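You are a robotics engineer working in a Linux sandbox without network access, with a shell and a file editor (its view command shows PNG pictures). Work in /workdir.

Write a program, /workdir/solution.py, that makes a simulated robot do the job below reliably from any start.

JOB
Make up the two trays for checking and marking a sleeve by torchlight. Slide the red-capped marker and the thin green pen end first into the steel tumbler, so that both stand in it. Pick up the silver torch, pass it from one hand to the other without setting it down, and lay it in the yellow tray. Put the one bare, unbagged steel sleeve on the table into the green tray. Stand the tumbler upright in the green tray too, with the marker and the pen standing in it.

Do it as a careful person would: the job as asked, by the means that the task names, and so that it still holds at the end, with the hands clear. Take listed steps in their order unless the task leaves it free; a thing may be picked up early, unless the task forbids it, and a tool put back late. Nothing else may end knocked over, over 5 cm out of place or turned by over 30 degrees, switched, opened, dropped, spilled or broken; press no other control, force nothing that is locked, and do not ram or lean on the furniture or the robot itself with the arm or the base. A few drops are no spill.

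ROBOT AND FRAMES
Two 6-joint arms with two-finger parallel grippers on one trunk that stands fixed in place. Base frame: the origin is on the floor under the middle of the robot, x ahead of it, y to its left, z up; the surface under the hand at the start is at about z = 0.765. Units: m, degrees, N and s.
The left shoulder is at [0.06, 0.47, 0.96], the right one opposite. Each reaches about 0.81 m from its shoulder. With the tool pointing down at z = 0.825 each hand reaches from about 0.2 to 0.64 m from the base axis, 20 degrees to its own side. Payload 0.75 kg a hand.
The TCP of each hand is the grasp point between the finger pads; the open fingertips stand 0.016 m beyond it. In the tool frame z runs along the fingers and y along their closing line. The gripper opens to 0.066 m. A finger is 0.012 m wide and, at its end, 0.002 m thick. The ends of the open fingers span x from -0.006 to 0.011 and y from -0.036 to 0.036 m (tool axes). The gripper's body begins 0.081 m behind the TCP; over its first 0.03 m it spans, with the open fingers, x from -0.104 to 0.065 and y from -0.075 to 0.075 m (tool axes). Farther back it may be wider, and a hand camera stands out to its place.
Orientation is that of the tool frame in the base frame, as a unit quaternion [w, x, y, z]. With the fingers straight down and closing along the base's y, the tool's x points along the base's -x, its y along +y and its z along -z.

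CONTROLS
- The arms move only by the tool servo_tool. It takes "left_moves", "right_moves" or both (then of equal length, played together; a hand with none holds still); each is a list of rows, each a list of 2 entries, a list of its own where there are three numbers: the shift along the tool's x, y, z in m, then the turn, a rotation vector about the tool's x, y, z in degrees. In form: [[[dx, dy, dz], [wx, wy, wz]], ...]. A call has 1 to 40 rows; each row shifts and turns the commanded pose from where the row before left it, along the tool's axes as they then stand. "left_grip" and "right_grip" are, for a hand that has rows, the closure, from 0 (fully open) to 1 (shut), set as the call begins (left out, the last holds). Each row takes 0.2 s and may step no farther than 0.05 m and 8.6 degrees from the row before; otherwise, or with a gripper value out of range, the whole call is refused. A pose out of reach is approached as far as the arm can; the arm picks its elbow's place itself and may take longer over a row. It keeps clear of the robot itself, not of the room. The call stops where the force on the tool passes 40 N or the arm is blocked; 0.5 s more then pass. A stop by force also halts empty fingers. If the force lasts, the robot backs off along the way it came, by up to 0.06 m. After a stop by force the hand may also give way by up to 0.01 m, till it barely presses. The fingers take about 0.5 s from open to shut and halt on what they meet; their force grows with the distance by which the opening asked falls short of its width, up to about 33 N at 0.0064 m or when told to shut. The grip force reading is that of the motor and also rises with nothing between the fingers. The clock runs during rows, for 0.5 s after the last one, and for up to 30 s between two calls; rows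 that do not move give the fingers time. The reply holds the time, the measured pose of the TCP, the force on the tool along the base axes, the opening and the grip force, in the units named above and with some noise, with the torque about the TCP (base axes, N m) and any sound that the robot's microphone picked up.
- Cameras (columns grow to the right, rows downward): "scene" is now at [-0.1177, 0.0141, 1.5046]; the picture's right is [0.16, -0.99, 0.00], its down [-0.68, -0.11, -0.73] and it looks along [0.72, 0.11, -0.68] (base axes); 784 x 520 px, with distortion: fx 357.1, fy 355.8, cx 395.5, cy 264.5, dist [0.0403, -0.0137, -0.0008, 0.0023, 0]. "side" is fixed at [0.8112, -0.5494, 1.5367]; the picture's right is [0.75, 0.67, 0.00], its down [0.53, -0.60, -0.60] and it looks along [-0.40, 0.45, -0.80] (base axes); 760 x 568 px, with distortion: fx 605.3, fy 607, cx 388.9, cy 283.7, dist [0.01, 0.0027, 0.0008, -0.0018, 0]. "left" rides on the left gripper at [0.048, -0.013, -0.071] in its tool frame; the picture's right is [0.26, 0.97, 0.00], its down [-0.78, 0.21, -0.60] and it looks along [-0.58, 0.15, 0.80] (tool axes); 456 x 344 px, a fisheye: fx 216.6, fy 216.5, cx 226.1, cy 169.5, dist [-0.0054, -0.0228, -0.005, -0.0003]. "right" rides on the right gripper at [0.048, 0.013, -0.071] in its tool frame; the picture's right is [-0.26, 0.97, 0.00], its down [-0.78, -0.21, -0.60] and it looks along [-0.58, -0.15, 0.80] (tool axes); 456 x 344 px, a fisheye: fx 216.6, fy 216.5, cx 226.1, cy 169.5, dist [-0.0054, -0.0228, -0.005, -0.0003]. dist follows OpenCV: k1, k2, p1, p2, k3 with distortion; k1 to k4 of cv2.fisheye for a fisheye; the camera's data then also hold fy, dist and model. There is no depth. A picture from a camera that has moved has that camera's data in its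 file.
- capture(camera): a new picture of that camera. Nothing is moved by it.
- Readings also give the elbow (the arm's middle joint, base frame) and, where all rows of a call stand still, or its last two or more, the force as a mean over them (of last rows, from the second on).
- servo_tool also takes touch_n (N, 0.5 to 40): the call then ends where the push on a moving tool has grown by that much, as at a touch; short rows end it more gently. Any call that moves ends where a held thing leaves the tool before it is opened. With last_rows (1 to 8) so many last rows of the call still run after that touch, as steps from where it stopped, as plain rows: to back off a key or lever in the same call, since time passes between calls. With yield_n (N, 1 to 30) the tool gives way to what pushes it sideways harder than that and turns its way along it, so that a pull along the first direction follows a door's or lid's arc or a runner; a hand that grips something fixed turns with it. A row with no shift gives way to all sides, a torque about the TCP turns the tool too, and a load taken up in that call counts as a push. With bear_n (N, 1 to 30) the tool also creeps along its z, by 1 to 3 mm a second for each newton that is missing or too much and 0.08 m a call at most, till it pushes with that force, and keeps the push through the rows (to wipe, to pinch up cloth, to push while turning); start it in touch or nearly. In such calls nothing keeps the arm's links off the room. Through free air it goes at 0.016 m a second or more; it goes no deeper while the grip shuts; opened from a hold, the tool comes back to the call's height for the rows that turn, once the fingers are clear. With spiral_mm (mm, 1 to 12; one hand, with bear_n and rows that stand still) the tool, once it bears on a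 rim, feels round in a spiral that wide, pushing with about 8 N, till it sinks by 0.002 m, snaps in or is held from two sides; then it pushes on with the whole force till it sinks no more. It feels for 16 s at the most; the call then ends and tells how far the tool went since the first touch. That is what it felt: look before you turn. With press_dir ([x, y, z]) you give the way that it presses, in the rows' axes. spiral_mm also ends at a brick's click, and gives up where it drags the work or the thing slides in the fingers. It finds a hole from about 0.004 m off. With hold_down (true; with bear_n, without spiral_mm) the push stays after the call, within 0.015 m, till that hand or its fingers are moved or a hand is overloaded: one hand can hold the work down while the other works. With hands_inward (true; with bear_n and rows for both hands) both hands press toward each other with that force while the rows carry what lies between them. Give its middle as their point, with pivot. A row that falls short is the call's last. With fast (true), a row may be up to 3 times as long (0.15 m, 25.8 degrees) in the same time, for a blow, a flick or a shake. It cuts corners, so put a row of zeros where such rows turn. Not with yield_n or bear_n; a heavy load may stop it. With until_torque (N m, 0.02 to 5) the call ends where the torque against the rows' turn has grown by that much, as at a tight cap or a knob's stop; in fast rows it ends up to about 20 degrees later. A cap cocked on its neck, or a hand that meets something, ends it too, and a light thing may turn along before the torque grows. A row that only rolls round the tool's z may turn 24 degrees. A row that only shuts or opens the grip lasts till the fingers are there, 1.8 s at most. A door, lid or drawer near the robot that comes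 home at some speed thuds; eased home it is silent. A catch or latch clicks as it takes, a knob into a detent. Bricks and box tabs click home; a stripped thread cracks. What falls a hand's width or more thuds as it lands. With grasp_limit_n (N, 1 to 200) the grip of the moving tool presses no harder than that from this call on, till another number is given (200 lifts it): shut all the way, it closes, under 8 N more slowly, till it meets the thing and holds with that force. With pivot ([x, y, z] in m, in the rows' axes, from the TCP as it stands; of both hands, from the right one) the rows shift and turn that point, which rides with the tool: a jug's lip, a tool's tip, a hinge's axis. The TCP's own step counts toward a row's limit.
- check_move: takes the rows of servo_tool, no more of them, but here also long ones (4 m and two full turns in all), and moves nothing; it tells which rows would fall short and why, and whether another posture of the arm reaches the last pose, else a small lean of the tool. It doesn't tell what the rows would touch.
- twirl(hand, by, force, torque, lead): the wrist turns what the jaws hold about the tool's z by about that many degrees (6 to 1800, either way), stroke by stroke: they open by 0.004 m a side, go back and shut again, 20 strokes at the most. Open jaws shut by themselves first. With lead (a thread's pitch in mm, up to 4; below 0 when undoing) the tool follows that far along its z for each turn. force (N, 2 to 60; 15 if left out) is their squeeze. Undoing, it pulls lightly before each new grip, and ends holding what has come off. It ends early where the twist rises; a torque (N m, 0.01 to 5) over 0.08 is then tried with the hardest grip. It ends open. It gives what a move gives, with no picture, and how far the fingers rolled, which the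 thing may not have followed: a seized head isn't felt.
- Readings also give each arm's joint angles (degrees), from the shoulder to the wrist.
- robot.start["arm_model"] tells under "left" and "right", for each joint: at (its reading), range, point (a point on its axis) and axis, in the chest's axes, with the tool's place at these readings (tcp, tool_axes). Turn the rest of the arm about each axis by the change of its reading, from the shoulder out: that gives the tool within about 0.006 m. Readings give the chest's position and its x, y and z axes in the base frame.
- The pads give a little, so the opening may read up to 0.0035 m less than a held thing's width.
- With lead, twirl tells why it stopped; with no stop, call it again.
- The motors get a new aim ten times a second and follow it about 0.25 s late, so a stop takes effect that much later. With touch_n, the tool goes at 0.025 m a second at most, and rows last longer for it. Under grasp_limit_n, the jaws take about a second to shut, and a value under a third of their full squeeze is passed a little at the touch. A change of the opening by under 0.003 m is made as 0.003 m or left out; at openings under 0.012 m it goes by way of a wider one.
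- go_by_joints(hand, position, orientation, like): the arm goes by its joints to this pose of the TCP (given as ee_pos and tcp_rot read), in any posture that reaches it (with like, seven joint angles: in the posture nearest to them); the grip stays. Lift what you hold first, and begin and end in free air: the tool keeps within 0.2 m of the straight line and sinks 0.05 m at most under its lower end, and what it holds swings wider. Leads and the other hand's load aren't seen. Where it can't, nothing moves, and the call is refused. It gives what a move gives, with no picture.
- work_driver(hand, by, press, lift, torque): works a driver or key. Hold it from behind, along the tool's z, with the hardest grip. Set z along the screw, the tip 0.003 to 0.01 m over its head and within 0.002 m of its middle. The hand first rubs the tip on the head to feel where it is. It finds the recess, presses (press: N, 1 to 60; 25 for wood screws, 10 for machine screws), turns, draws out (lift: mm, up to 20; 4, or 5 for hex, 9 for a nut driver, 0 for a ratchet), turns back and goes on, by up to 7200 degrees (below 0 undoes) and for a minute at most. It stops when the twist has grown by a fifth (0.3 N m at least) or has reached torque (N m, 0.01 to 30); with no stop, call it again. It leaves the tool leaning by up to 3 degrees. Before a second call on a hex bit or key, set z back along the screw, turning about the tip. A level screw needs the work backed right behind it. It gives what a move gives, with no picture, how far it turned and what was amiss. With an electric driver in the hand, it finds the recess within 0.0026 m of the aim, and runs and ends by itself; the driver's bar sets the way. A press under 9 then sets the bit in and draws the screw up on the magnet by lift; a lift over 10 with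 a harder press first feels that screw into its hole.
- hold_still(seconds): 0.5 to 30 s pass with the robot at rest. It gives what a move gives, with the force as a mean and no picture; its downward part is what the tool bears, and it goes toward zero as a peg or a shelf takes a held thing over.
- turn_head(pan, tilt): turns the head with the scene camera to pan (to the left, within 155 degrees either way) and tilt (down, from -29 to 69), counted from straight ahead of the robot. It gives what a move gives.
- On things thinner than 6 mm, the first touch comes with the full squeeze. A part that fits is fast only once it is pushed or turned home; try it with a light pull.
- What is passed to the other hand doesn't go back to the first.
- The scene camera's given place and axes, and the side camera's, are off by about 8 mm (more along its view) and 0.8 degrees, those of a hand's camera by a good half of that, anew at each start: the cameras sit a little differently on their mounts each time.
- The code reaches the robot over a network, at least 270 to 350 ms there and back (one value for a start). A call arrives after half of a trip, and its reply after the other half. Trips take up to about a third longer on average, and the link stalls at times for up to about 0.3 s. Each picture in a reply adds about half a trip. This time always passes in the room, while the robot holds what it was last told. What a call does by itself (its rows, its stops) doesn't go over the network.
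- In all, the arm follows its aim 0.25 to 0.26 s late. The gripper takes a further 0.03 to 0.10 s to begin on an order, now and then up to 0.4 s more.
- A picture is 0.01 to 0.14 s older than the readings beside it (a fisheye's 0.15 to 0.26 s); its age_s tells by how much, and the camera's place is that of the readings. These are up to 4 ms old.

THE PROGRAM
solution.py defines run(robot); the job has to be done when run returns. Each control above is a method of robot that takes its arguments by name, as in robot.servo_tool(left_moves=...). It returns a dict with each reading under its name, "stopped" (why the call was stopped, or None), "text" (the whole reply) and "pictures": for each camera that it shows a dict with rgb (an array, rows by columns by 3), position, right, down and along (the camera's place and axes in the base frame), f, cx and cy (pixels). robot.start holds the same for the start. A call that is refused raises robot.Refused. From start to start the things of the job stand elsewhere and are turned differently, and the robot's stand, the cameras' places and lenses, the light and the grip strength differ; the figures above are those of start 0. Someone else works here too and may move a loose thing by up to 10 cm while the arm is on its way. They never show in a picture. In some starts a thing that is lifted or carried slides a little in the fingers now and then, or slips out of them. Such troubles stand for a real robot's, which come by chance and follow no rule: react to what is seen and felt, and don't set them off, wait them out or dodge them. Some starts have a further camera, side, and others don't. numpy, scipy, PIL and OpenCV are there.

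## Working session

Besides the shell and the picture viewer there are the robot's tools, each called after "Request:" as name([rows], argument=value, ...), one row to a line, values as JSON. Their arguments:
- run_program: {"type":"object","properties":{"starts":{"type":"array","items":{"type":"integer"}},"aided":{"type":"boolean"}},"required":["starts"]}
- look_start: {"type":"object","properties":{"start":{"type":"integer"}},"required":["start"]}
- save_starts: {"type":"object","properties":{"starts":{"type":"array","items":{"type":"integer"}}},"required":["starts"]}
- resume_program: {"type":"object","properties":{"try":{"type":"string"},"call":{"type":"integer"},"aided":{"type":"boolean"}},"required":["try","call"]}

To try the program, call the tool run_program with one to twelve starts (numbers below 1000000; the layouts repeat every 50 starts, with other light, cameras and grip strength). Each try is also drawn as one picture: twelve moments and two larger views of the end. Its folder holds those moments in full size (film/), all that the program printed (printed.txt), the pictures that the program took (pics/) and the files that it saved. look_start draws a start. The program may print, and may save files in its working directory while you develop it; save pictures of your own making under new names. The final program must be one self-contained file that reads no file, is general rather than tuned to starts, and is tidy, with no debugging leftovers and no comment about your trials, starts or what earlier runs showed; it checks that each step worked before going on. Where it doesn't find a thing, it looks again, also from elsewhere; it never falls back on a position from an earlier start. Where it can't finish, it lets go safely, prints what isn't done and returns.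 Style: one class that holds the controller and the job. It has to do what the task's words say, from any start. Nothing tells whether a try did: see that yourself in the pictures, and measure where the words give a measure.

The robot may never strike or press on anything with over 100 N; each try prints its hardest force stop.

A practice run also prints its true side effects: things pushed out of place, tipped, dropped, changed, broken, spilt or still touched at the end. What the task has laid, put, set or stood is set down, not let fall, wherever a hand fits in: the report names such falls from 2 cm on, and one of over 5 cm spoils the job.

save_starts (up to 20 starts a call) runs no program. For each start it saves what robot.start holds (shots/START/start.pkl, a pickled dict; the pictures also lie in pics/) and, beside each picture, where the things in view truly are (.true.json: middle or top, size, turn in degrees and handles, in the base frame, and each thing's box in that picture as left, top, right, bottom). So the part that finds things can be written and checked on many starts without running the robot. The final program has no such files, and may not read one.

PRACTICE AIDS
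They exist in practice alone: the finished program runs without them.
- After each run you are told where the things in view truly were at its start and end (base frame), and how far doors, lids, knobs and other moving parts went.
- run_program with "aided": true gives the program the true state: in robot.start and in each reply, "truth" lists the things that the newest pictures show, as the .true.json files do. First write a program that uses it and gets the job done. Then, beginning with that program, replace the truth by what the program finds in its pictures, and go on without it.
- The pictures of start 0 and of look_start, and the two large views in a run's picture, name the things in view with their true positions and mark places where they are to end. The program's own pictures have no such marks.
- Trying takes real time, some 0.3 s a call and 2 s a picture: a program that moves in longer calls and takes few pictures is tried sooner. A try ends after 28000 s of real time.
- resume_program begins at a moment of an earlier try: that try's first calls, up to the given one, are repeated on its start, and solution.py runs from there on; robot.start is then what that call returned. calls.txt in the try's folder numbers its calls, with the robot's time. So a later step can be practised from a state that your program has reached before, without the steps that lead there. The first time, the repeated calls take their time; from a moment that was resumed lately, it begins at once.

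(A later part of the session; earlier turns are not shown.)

Request:
run_program(starts=[133,155,161,162,163,164,165,166,167,168,169,170], aided=true)

```text
start 133: the program ran to its end; ended at 435 s after 182 calls; force stops 0; side effects: none; picture: runs/030_start133/film.png
truly, at the start (base frame, m): marker pen middle [0.435, -0.093, 0.774], turned 47.0 degrees; tumbler top [0.646, 0.248, 0.769], turned 13.0 degrees; pen middle [0.355, 0.047, 0.77], turned 157.0 degrees; torch middle [0.41, 0.344, 0.787], turned 135.0 degrees; yellow sample tray top [0.57, 0.0, 0.767], turned 90.0 degrees; bare steel sleeve middle [0.355, 0.173, 0.782], turned -107.0 degrees; green bore-ok tray top [0.56, 0.42, 0.767], turned 90.0 degrees; steel tumbler middle [0.646, 0.248, 0.814], turned 13.0 degrees; green bore-ok tray middle [0.56, 0.42, 0.782], turned 90.0 degrees; yellow sample tray middle [0.57, 0.0, 0.782], turned 90.0 degrees; bagged steel sleeve middle [0.715, 0.46, 0.785], turned 130.0 degrees
truly, at the end (base frame, m): marker pen middle [0.561, 0.475, 0.841], turned 64.0 degrees; tumbler top [0.56, 0.457, 0.773], turned 37.0 degrees; pen middle [0.541, 0.46, 0.841], turned 145.0 degrees; torch middle [0.592, -0.008, 0.789], turned 96.0 degrees; yellow sample tray top [0.567, -0.004, 0.767], turned 89.0 degrees; bare steel sleeve middle [0.561, 0.378, 0.786], turned -67.0 degrees; green bore-ok tray top [0.56, 0.42, 0.767], turned 90.0 degrees; steel tumbler middle [0.56, 0.457, 0.818], turned 37.0 degrees; lid middle [0.5, -0.52, 1.013], turned 90.0 degrees; green water bottle middle [0.5, -0.52, 0.891], turned 90.0 degrees; green bore-ok tray middle [0.56, 0.42, 0.782], turned 90.0 degrees
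Done: both trays are made up.

start 155: the program ran to its end; ended at 493 s after 194 calls; force stops 0; side effects: none; picture: runs/030_start155/film.png
truly, at the start (base frame, m): marker pen middle [0.414, -0.118, 0.774], turned 84.0 degrees; tumbler top [0.611, 0.057, 0.769], turned -134.0 degrees; pen middle [0.35, -0.251, 0.77], turned -154.0 degrees; torch middle [0.41, 0.198, 0.787], turned -137.0 degrees; yellow sample tray top [0.516, -0.221, 0.767], turned 94.0 degrees; bare steel sleeve middle [0.498, 0.013, 0.782], turned 156.0 degrees; green bore-ok tray top [0.56, 0.22, 0.767], turned 90.0 degrees; steel tumbler middle [0.611, 0.057, 0.814], turned -134.0 degrees; yellow sample tray middle [0.516, -0.221, 0.782], turned 94.0 degrees; green bore-ok tray middle [0.56, 0.22, 0.782], turned 90.0 degrees; bagged steel sleeve middle [0.713, -0.189, 0.783], turned -172.0 degrees
truly, at the end (base frame, m): marker pen middle [0.569, 0.282, 0.837], turned -87.0 degrees; tumbler top [0.572, 0.27, 0.773], turned -58.0 degrees; pen middle [0.632, 0.158, 0.771], turned 101.0 degrees; torch middle [0.524, -0.23, 0.787], turned 96.0 degrees; yellow sample tray top [0.519, -0.228, 0.767], turned 94.0 degrees; bare steel sleeve middle [0.57, 0.18, 0.786], turned 169.0 degrees; green bore-ok tray top [0.56, 0.22, 0.767], turned 90.0 degrees; steel tumbler middle [0.572, 0.27, 0.818], turned -58.0 degrees; lid middle [0.5, -0.72, 1.013], turned 90.0 degrees; green water bottle middle [0.5, -0.72, 0.891], turned 90.0 degrees; yellow sample tray middle [0.519, -0.228, 0.782], turned 94.0 degrees
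Not done: the pen is not seen in the tumbler.

start 161: the program ran to its end; ended at 355 s after 144 calls; force stops 0; side effects: sleeve was dropped, not set down; bare steel sleeve was let fall 6 cm into its place; picture: runs/030_start161/film.png
truly, at the start (base frame, m): marker pen middle [0.401, -0.237, 0.774], turned 95.0 degrees; tumbler top [0.545, 0.038, 0.769], turned -92.0 degrees; pen middle [0.355, -0.105, 0.77], turned 82.0 degrees; torch middle [0.363, 0.225, 0.787], turned -70.0 degrees; yellow sample tray top [0.547, -0.175, 0.767], turned 115.0 degrees; bare steel sleeve middle [0.382, 0.036, 0.782], turned 57.0 degrees; green bore-ok tray top [0.539, 0.238, 0.767], turned 79.0 degrees; steel tumbler middle [0.545, 0.038, 0.814], turned -92.0 degrees; green bore-ok tray middle [0.539, 0.238, 0.782], turned 79.0 degrees; yellow sample tray middle [0.547, -0.175, 0.782], turned 115.0 degrees
truly, at the end (base frame, m): marker pen middle [0.548, 0.269, 0.84], turned 88.0 degrees; tumbler top [0.534, 0.254, 0.773], turned -49.0 degrees; pen middle [0.522, 0.249, 0.837], turned -121.0 degrees; torch middle [0.555, -0.181, 0.787], turned 118.0 degrees; yellow sample tray top [0.545, -0.179, 0.767], turned 114.0 degrees; bare steel sleeve middle [0.493, 0.168, 0.786], turned 85.0 degrees; green bore-ok tray top [0.523, 0.214, 0.767], turned 78.0 degrees; steel tumbler middle [0.534, 0.254, 0.818], turned -49.0 degrees; green water bottle middle [0.5, -0.72, 0.891], turned 90.0 degrees
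Setback: the left hand was stopped in row 18 (left hand): the held thing left the tool; the commanded pose is now the measured one.
Done: both trays are made up.

start 162: the program ran to its end; ended at 469 s after 189 calls; force stops 0; side effects: none; picture: runs/030_start162/film.png
truly, at the start (base frame, m): marker pen middle [0.471, -0.173, 0.774], turned 85.0 degrees; tumbler top [0.613, 0.038, 0.769], turned 143.0 degrees; pen middle [0.392, -0.281, 0.77], turned -8.0 degrees; torch middle [0.429, 0.195, 0.787], turned 84.0 degrees; yellow sample tray top [0.57, -0.2, 0.767], turned 90.0 degrees; bare steel sleeve middle [0.364, -0.019, 0.782], turned -26.0 degrees; green bore-ok tray top [0.56, 0.22, 0.767], turned 90.0 degrees; steel tumbler middle [0.613, 0.038, 0.814], turned 143.0 degrees; green bore-ok tray middle [0.56, 0.22, 0.782], turned 90.0 degrees; yellow sample tray middle [0.57, -0.2, 0.782], turned 90.0 degrees
truly, at the end (base frame, m): marker pen middle [0.576, 0.256, 0.837], turned 158.0 degrees; tumbler top [0.563, 0.257, 0.773], turned 109.0 degrees; pen middle [0.575, 0.237, 0.842], turned -4.0 degrees; torch middle [0.579, -0.211, 0.787], turned 93.0 degrees; yellow sample tray top [0.57, -0.209, 0.767], turned 90.0 degrees; bare steel sleeve middle [0.561, 0.177, 0.786], turned 10.0 degrees; green bore-ok tray top [0.56, 0.22, 0.767], turned 90.0 degrees; steel tumbler middle [0.563, 0.257, 0.818], turned 109.0 degrees; lid middle [0.5, -0.72, 1.013], turned 90.0 degrees; green water bottle middle [0.5, -0.72, 0.891], turned 90.0 degrees
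Setback: the left hand closed to 0.012 m on the tumbler.
Setback: the left hand closed to 0.011 m on the tumbler.
Setback: the left hand does not see the tumbler and the green tray as it expects.
Done: both trays are made up.

start 163: the program ran to its end; ended at 435 s after 177 calls; force stops 0; side effects: none; picture: runs/030_start163/film.png
truly, at the start (base frame, m): marker pen middle [0.381, -0.06, 0.774], turned 112.0 degrees; tumbler top [0.548, 0.091, 0.769], turned -90.0 degrees; pen middle [0.34, -0.207, 0.77], turned -116.0 degrees; torch middle [0.362, 0.28, 0.787], turned -36.0 degrees; yellow sample tray top [0.539, -0.131, 0.767], turned -71.0 degrees; bare steel sleeve middle [0.431, 0.08, 0.782], turned -102.0 degrees; green bore-ok tray top [0.56, 0.27, 0.767], turned 90.0 degrees; steel tumbler middle [0.548, 0.091, 0.814], turned -90.0 degrees; yellow sample tray middle [0.539, -0.131, 0.782], turned -71.0 degrees; green bore-ok tray middle [0.56, 0.27, 0.782], turned 90.0 degrees; bagged steel sleeve middle [0.714, -0.139, 0.783], turned -172.0 degrees
truly, at the end (base frame, m): marker pen middle [0.558, 0.209, 0.84], turned 87.0 degrees; tumbler top [0.563, 0.227, 0.773], turned -101.0 degrees; pen middle [0.573, 0.245, 0.842], turned -148.0 degrees; torch middle [0.553, -0.134, 0.787], turned 110.0 degrees; yellow sample tray top [0.54, -0.135, 0.767], turned -72.0 degrees; bare steel sleeve middle [0.564, 0.314, 0.786], turned -79.0 degrees; green bore-ok tray top [0.56, 0.27, 0.767], turned 90.0 degrees; steel tumbler middle [0.563, 0.227, 0.818], turned -101.0 degrees; lid middle [0.5, -0.67, 1.013], turned 90.0 degrees; green water bottle middle [0.5, -0.67, 0.891], turned 90.0 degrees
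Done: both trays are made up.

start 164: the program ran to its end; ended at 380 s after 155 calls; force stops 0; side effects: none; picture: runs/030_start164/film.png
truly, at the start (base frame, m): marker pen middle [0.438, -0.156, 0.774], turned -124.0 degrees; tumbler top [0.579, 0.012, 0.769], turned -41.0 degrees; pen middle [0.335, -0.187, 0.77], turned -96.0 degrees; torch middle [0.411, 0.2, 0.787], turned 61.0 degrees; yellow sample tray top [0.57, -0.2, 0.767], turned 90.0 degrees; bare steel sleeve middle [0.358, 0.046, 0.782], turned 33.0 degrees; green bore-ok tray top [0.56, 0.22, 0.767], turned 90.0 degrees; steel tumbler middle [0.579, 0.012, 0.814], turned -41.0 degrees; yellow sample tray middle [0.57, -0.2, 0.782], turned 90.0 degrees; green bore-ok tray middle [0.56, 0.22, 0.782], turned 90.0 degrees; bagged steel sleeve middle [0.713, -0.189, 0.783], turned -172.0 degrees
truly, at the end (base frame, m): marker pen middle [0.564, 0.28, 0.84], turned 86.0 degrees; tumbler top [0.563, 0.265, 0.773], turned 35.0 degrees; pen middle [0.575, 0.272, 0.837], turned -105.0 degrees; torch middle [0.572, -0.21, 0.787], turned 93.0 degrees; yellow sample tray top [0.566, -0.208, 0.767], turned 89.0 degrees; bare steel sleeve middle [0.56, 0.175, 0.786], turned -10.0 degrees; green bore-ok tray top [0.56, 0.22, 0.767], turned 90.0 degrees; steel tumbler middle [0.563, 0.265, 0.818], turned 35.0 degrees; green water bottle middle [0.5, -0.72, 0.891], turned 90.0 degrees
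Done: both trays are made up.

start 165: the program ran to its end; ended at 475 s after 179 calls; force stops 0; side effects: none; picture: runs/030_start165/film.png
truly, at the start (base frame, m): marker pen middle [0.477, -0.143, 0.774], turned 81.0 degrees; tumbler top [0.582, 0.041, 0.769], turned -79.0 degrees; pen middle [0.336, -0.073, 0.77], turned 125.0 degrees; torch middle [0.387, 0.24, 0.787], turned -8.0 degrees; yellow sample tray top [0.57, -0.15, 0.767], turned 90.0 degrees; bare steel sleeve middle [0.374, 0.073, 0.782], turned 139.0 degrees; green bore-ok tray top [0.553, 0.216, 0.767], turned -89.0 degrees; steel tumbler middle [0.582, 0.041, 0.814], turned -79.0 degrees; yellow sample tray middle [0.57, -0.15, 0.782], turned 90.0 degrees; bagged steel sleeve middle [0.714, -0.139, 0.783], turned -172.0 degrees; green bore-ok tray middle [0.553, 0.216, 0.782], turned -89.0 degrees; bagged steel sleeve middle [0.713, -0.215, 0.783], turned 112.0 degrees
truly, at the end (base frame, m): marker pen middle [0.564, 0.241, 0.84], turned 110.0 degrees; tumbler top [0.557, 0.256, 0.773], turned -82.0 degrees; pen middle [0.568, 0.259, 0.836], turned -16.0 degrees; torch middle [0.567, -0.155, 0.786], turned 88.0 degrees; yellow sample tray top [0.566, -0.154, 0.767], turned 90.0 degrees; bare steel sleeve middle [0.553, 0.173, 0.786], turned 62.0 degrees; green bore-ok tray top [0.553, 0.216, 0.767], turned -89.0 degrees; steel tumbler middle [0.557, 0.256, 0.818], turned -82.0 degrees; lid middle [0.5, -0.67, 1.013], turned 90.0 degrees; green water bottle middle [0.5, -0.67, 0.891], turned 90.0 degrees
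Setback: the left hand finds no grasp of the pen.
Done: both trays are made up.

start 166: the program ran to its end; ended at 366 s after 145 calls; force stops 0; side effects: none; picture: runs/030_start166/film.png
truly, at the start (base frame, m): marker pen middle [0.402, -0.109, 0.774], turned -175.0 degrees; tumbler top [0.594, 0.021, 0.769], turned -117.0 degrees; pen middle [0.379, -0.212, 0.77], turned 97.0 degrees; torch middle [0.357, 0.137, 0.787], turned -144.0 degrees; yellow sample tray top [0.559, -0.229, 0.767], turned -88.0 degrees; bare steel sleeve middle [0.413, -0.025, 0.782], turned -46.0 degrees; green bore-ok tray top [0.56, 0.22, 0.767], turned 90.0 degrees; steel tumbler middle [0.594, 0.021, 0.814], turned -117.0 degrees; green bore-ok tray middle [0.56, 0.22, 0.782], turned 90.0 degrees; yellow sample tray middle [0.559, -0.229, 0.782], turned -88.0 degrees
truly, at the end (base frame, m): marker pen middle [0.57, 0.28, 0.84], turned 92.0 degrees; tumbler top [0.564, 0.263, 0.773], turned -48.0 degrees; pen middle [0.577, 0.266, 0.836], turned -134.0 degrees; torch middle [0.565, -0.236, 0.787], turned 96.0 degrees; yellow sample tray top [0.564, -0.232, 0.767], turned -87.0 degrees; bare steel sleeve middle [0.568, 0.178, 0.786], turned -12.0 degrees; green bore-ok tray top [0.56, 0.22, 0.767], turned 90.0 degrees; steel tumbler middle [0.564, 0.263, 0.818], turned -48.0 degrees; lid middle [0.5, -0.72, 1.013], turned 90.0 degrees; green water bottle middle [0.5, -0.72, 0.891], turned 90.0 degrees
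Done: both trays are made up.

start 167: the program ran to its end; ended at 468 s after 195 calls; force stops 0; side effects: none; picture: runs/030_start167/film.png
truly, at the start (base frame, m): marker pen middle [0.422, -0.266, 0.774], turned -104.0 degrees; tumbler top [0.576, 0.059, 0.769], turned -108.0 degrees; pen middle [0.322, -0.18, 0.77], turned -72.0 degrees; torch middle [0.402, 0.212, 0.787], turned 78.0 degrees; yellow sample tray top [0.535, -0.178, 0.767], turned 83.0 degrees; bare steel sleeve middle [0.364, -0.01, 0.782], turned -36.0 degrees; green bore-ok tray top [0.55, 0.24, 0.767], turned 83.0 degrees; steel tumbler middle [0.576, 0.059, 0.814], turned -108.0 degrees; green bore-ok tray middle [0.55, 0.24, 0.782], turned 83.0 degrees; yellow sample tray middle [0.535, -0.178, 0.782], turned 83.0 degrees; bagged steel sleeve middle [0.715, 0.26, 0.785], turned 130.0 degrees; milky bag middle [0.716, 0.278, 0.767]; milky bag middle [0.719, 0.268, 0.766]
truly, at the end (base frame, m): marker pen middle [0.545, 0.287, 0.84], turned -178.0 degrees; tumbler top [0.558, 0.283, 0.773], turned -33.0 degrees; pen middle [0.566, 0.294, 0.836], turned -91.0 degrees; torch middle [0.54, -0.186, 0.787], turned 87.0 degrees; yellow sample tray top [0.535, -0.182, 0.767], turned 84.0 degrees; bare steel sleeve middle [0.551, 0.197, 0.786], turned -13.0 degrees; green bore-ok tray top [0.55, 0.24, 0.767], turned 83.0 degrees; steel tumbler middle [0.558, 0.283, 0.818], turned -33.0 degrees; green water bottle middle [0.5, -0.72, 0.891], turned 90.0 degrees
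Setback: the left hand was stopped in row 9 (left hand): the held thing left the tool; the commanded pose is now the measured one.
Done: both trays are made up.

start 168: the program ran to its end; ended at 423 s after 167 calls; force stops 0; side effects: none; picture: runs/030_start168/film.png
truly, at the start (base frame, m): marker pen middle [0.46, -0.189, 0.774], turned -101.0 degrees; tumbler top [0.601, 0.035, 0.769], turned 13.0 degrees; pen middle [0.345, -0.098, 0.77], turned 60.0 degrees; torch middle [0.431, 0.198, 0.787], turned -111.0 degrees; yellow sample tray top [0.57, -0.2, 0.767], turned 90.0 degrees; bare steel sleeve middle [0.397, 0.033, 0.782], turned -27.0 degrees; green bore-ok tray top [0.56, 0.22, 0.767], turned 90.0 degrees; steel tumbler middle [0.601, 0.035, 0.814], turned 13.0 degrees; yellow sample tray middle [0.57, -0.2, 0.782], turned 90.0 degrees; green bore-ok tray middle [0.56, 0.22, 0.782], turned 90.0 degrees
truly, at the end (base frame, m): marker pen middle [0.57, 0.242, 0.837], turned -36.0 degrees; tumbler top [0.566, 0.254, 0.773], turned -47.0 degrees; pen middle [0.579, 0.263, 0.837], turned 74.0 degrees; torch middle [0.57, -0.209, 0.786], turned 86.0 degrees; yellow sample tray top [0.57, -0.208, 0.767], turned 90.0 degrees; bare steel sleeve middle [0.563, 0.177, 0.786], turned 35.0 degrees; green bore-ok tray top [0.56, 0.22, 0.767], turned 90.0 degrees; steel tumbler middle [0.566, 0.254, 0.818], turned -47.0 degrees; green water bottle middle [0.5, -0.72, 0.891], turned 90.0 degrees
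Setback: the left hand closed to 0.011 m on the tumbler.
Done: both trays are made up.

start 169: the program ran to its end; ended at 366 s after 151 calls; force stops 0; side effects: none; picture: runs/030_start169/film.png
truly, at the start (base frame, m): marker pen middle [0.456, -0.135, 0.774], turned 97.0 degrees; tumbler top [0.544, -0.031, 0.769], turned 110.0 degrees; pen middle [0.403, -0.233, 0.77], turned -81.0 degrees; torch middle [0.438, 0.229, 0.787], turned 64.0 degrees; yellow sample tray top [0.62, -0.2, 0.767], turned 90.0 degrees; bare steel sleeve middle [0.41, 0.034, 0.782], turned 163.0 degrees; green bore-ok tray top [0.588, 0.174, 0.767], turned 103.0 degrees; steel tumbler middle [0.544, -0.031, 0.814], turned 110.0 degrees; yellow sample tray middle [0.62, -0.2, 0.782], turned 90.0 degrees; green bore-ok tray middle [0.588, 0.174, 0.782], turned 103.0 degrees
truly, at the end (base frame, m): marker pen middle [0.609, 0.145, 0.84], turned -102.0 degrees; tumbler top [0.601, 0.132, 0.773], turned 168.0 degrees; pen middle [0.612, 0.123, 0.837], turned -173.0 degrees; torch middle [0.645, -0.205, 0.787], turned 93.0 degrees; yellow sample tray top [0.618, -0.203, 0.767], turned 90.0 degrees; bare steel sleeve middle [0.583, 0.216, 0.786], turned -161.0 degrees; green bore-ok tray top [0.588, 0.174, 0.767], turned 103.0 degrees; steel tumbler middle [0.601, 0.132, 0.818], turned 168.0 degrees; lid middle [0.55, -0.72, 1.013], turned 90.0 degrees; green water bottle middle [0.55, -0.72, 0.891], turned 90.0 degrees
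Done: both trays are made up.

start 170: the program ran to its end; ended at 587 s after 227 calls; force stops 0; side effects: none; picture: runs/030_start170/film.png
truly, at the start (base frame, m): marker pen middle [0.396, -0.182, 0.774], turned 89.0 degrees; tumbler top [0.602, -0.015, 0.769], turned -155.0 degrees; pen middle [0.461, -0.207, 0.77], turned -112.0 degrees; torch middle [0.385, 0.225, 0.787], turned -56.0 degrees; yellow sample tray top [0.57, -0.2, 0.767], turned 90.0 degrees; bare steel sleeve middle [0.426, -0.002, 0.782], turned -173.0 degrees; green bore-ok tray top [0.56, 0.22, 0.767], turned 90.0 degrees; steel tumbler middle [0.602, -0.015, 0.814], turned -155.0 degrees; yellow sample tray middle [0.57, -0.2, 0.782], turned 90.0 degrees; green bore-ok tray middle [0.56, 0.22, 0.782], turned 90.0 degrees
truly, at the end (base frame, m): marker pen middle [0.573, 0.263, 0.838], turned 47.0 degrees; tumbler top [0.564, 0.259, 0.773], turned 150.0 degrees; pen middle [0.557, 0.276, 0.837], turned 157.0 degrees; torch middle [0.574, -0.208, 0.787], turned 94.0 degrees; yellow sample tray top [0.573, -0.202, 0.767], turned 90.0 degrees; bare steel sleeve middle [0.565, 0.177, 0.786], turned -115.0 degrees; green bore-ok tray top [0.56, 0.22, 0.767], turned 90.0 degrees; steel tumbler middle [0.564, 0.259, 0.818], turned 150.0 degrees; green water bottle middle [0.5, -0.72, 0.891], turned 90.0 degrees
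Setback: the right hand closed to 0.000 m on the marker.
Setback: the left hand was stopped in row 9 (left hand): the held thing left the tool; the commanded pose is now the measured one.
Setback: the right hand closed to 0.011 m on the tumbler.
Done: both trays are made up.
```

```bash
cd /workdir; ls; wc -l src/*.py; ls runs 2>/dev/null | tail -15; cat lg.sh; cat build.sh
```

```text
big.py
build.sh
e1.py
e1.txt
e2.py
e2.txt
ed.py
eh.py
et.py
et2.py
et3.py
et4.py
et5.py
ev0.py
ev1.py
ev2.py
ex.py
exp1.py
exp2.py
exp_tail.py
fit0.py
geo.py
gh.py
hl.py
hm.py
hm2.py
hs2.py
hs4.py
hs_s.pkl
hs_t.pkl
ht.py
ht2.py
ht3.py
ht4.py
ht_a.pkl
ht_b.pkl
lg.sh
m1.txt
m2.txt
mock.py
mont.py
mt.py
mv.py
orc.py
p1.py
p2.py
p3.py
p4.py
p5.py
p6.py
p7.py
p8.py
p9.py
pi.py
pics
rp.py
runs
sag.py
sc.py
seat.py
sh.sh
shots
sl.py
sm.py
sol.py
solution.py
sp.py
src
src_old1
src_old2
src_old3
src_old4
src_old5
src_old6
src_old7
st.py
st2.py
st3.py
stand.pkl
start0
t.py
t1.py
t2.py
t3.py
tab.py
tab2.py
tc.py
tg.py
tw.py
up.py
v
wf.py
x1.py
x2.py
x3.py
    94 src/a_base.py
   204 src/b_shapes.py
   226 src/c_vision.py
   217 src/d_arms.py
  1038 src/e_job.py
    88 src/z_dev.py
  1867 total
029_start158
029_start159
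029_start160
030_start133
030_start155
030_start161
030_start162
030_start163
030_start164
030_start165
030_start166
030_start167
030_start168
030_start169
030_start170
#!/bin/bash
# lg.sh run from to : compact log
awk -v a=${2:-0} -v b=${3:-9999} '{n=substr($1,2)+0} n>=a && n<=b' runs/$1*/log.txt | sed -e 's/np.float64//g; s/; the commanded pose.*//; s/<run_path>.//; s/, /,/g; s/  */ /g' | cut -c1-${4:-200}
#!/bin/bash
# build.sh [dev]
cd /workdir; cat src/a_base.py src/b_shapes.py src/c_vision.py src/d_arms.py src/e_job.py > sol.py
if [ "$1" = dev ]; then cat sol.py src/z_dev.py > solution.py; elif [ "$1" = final ]; then cp sol.py solution.py; fi
```

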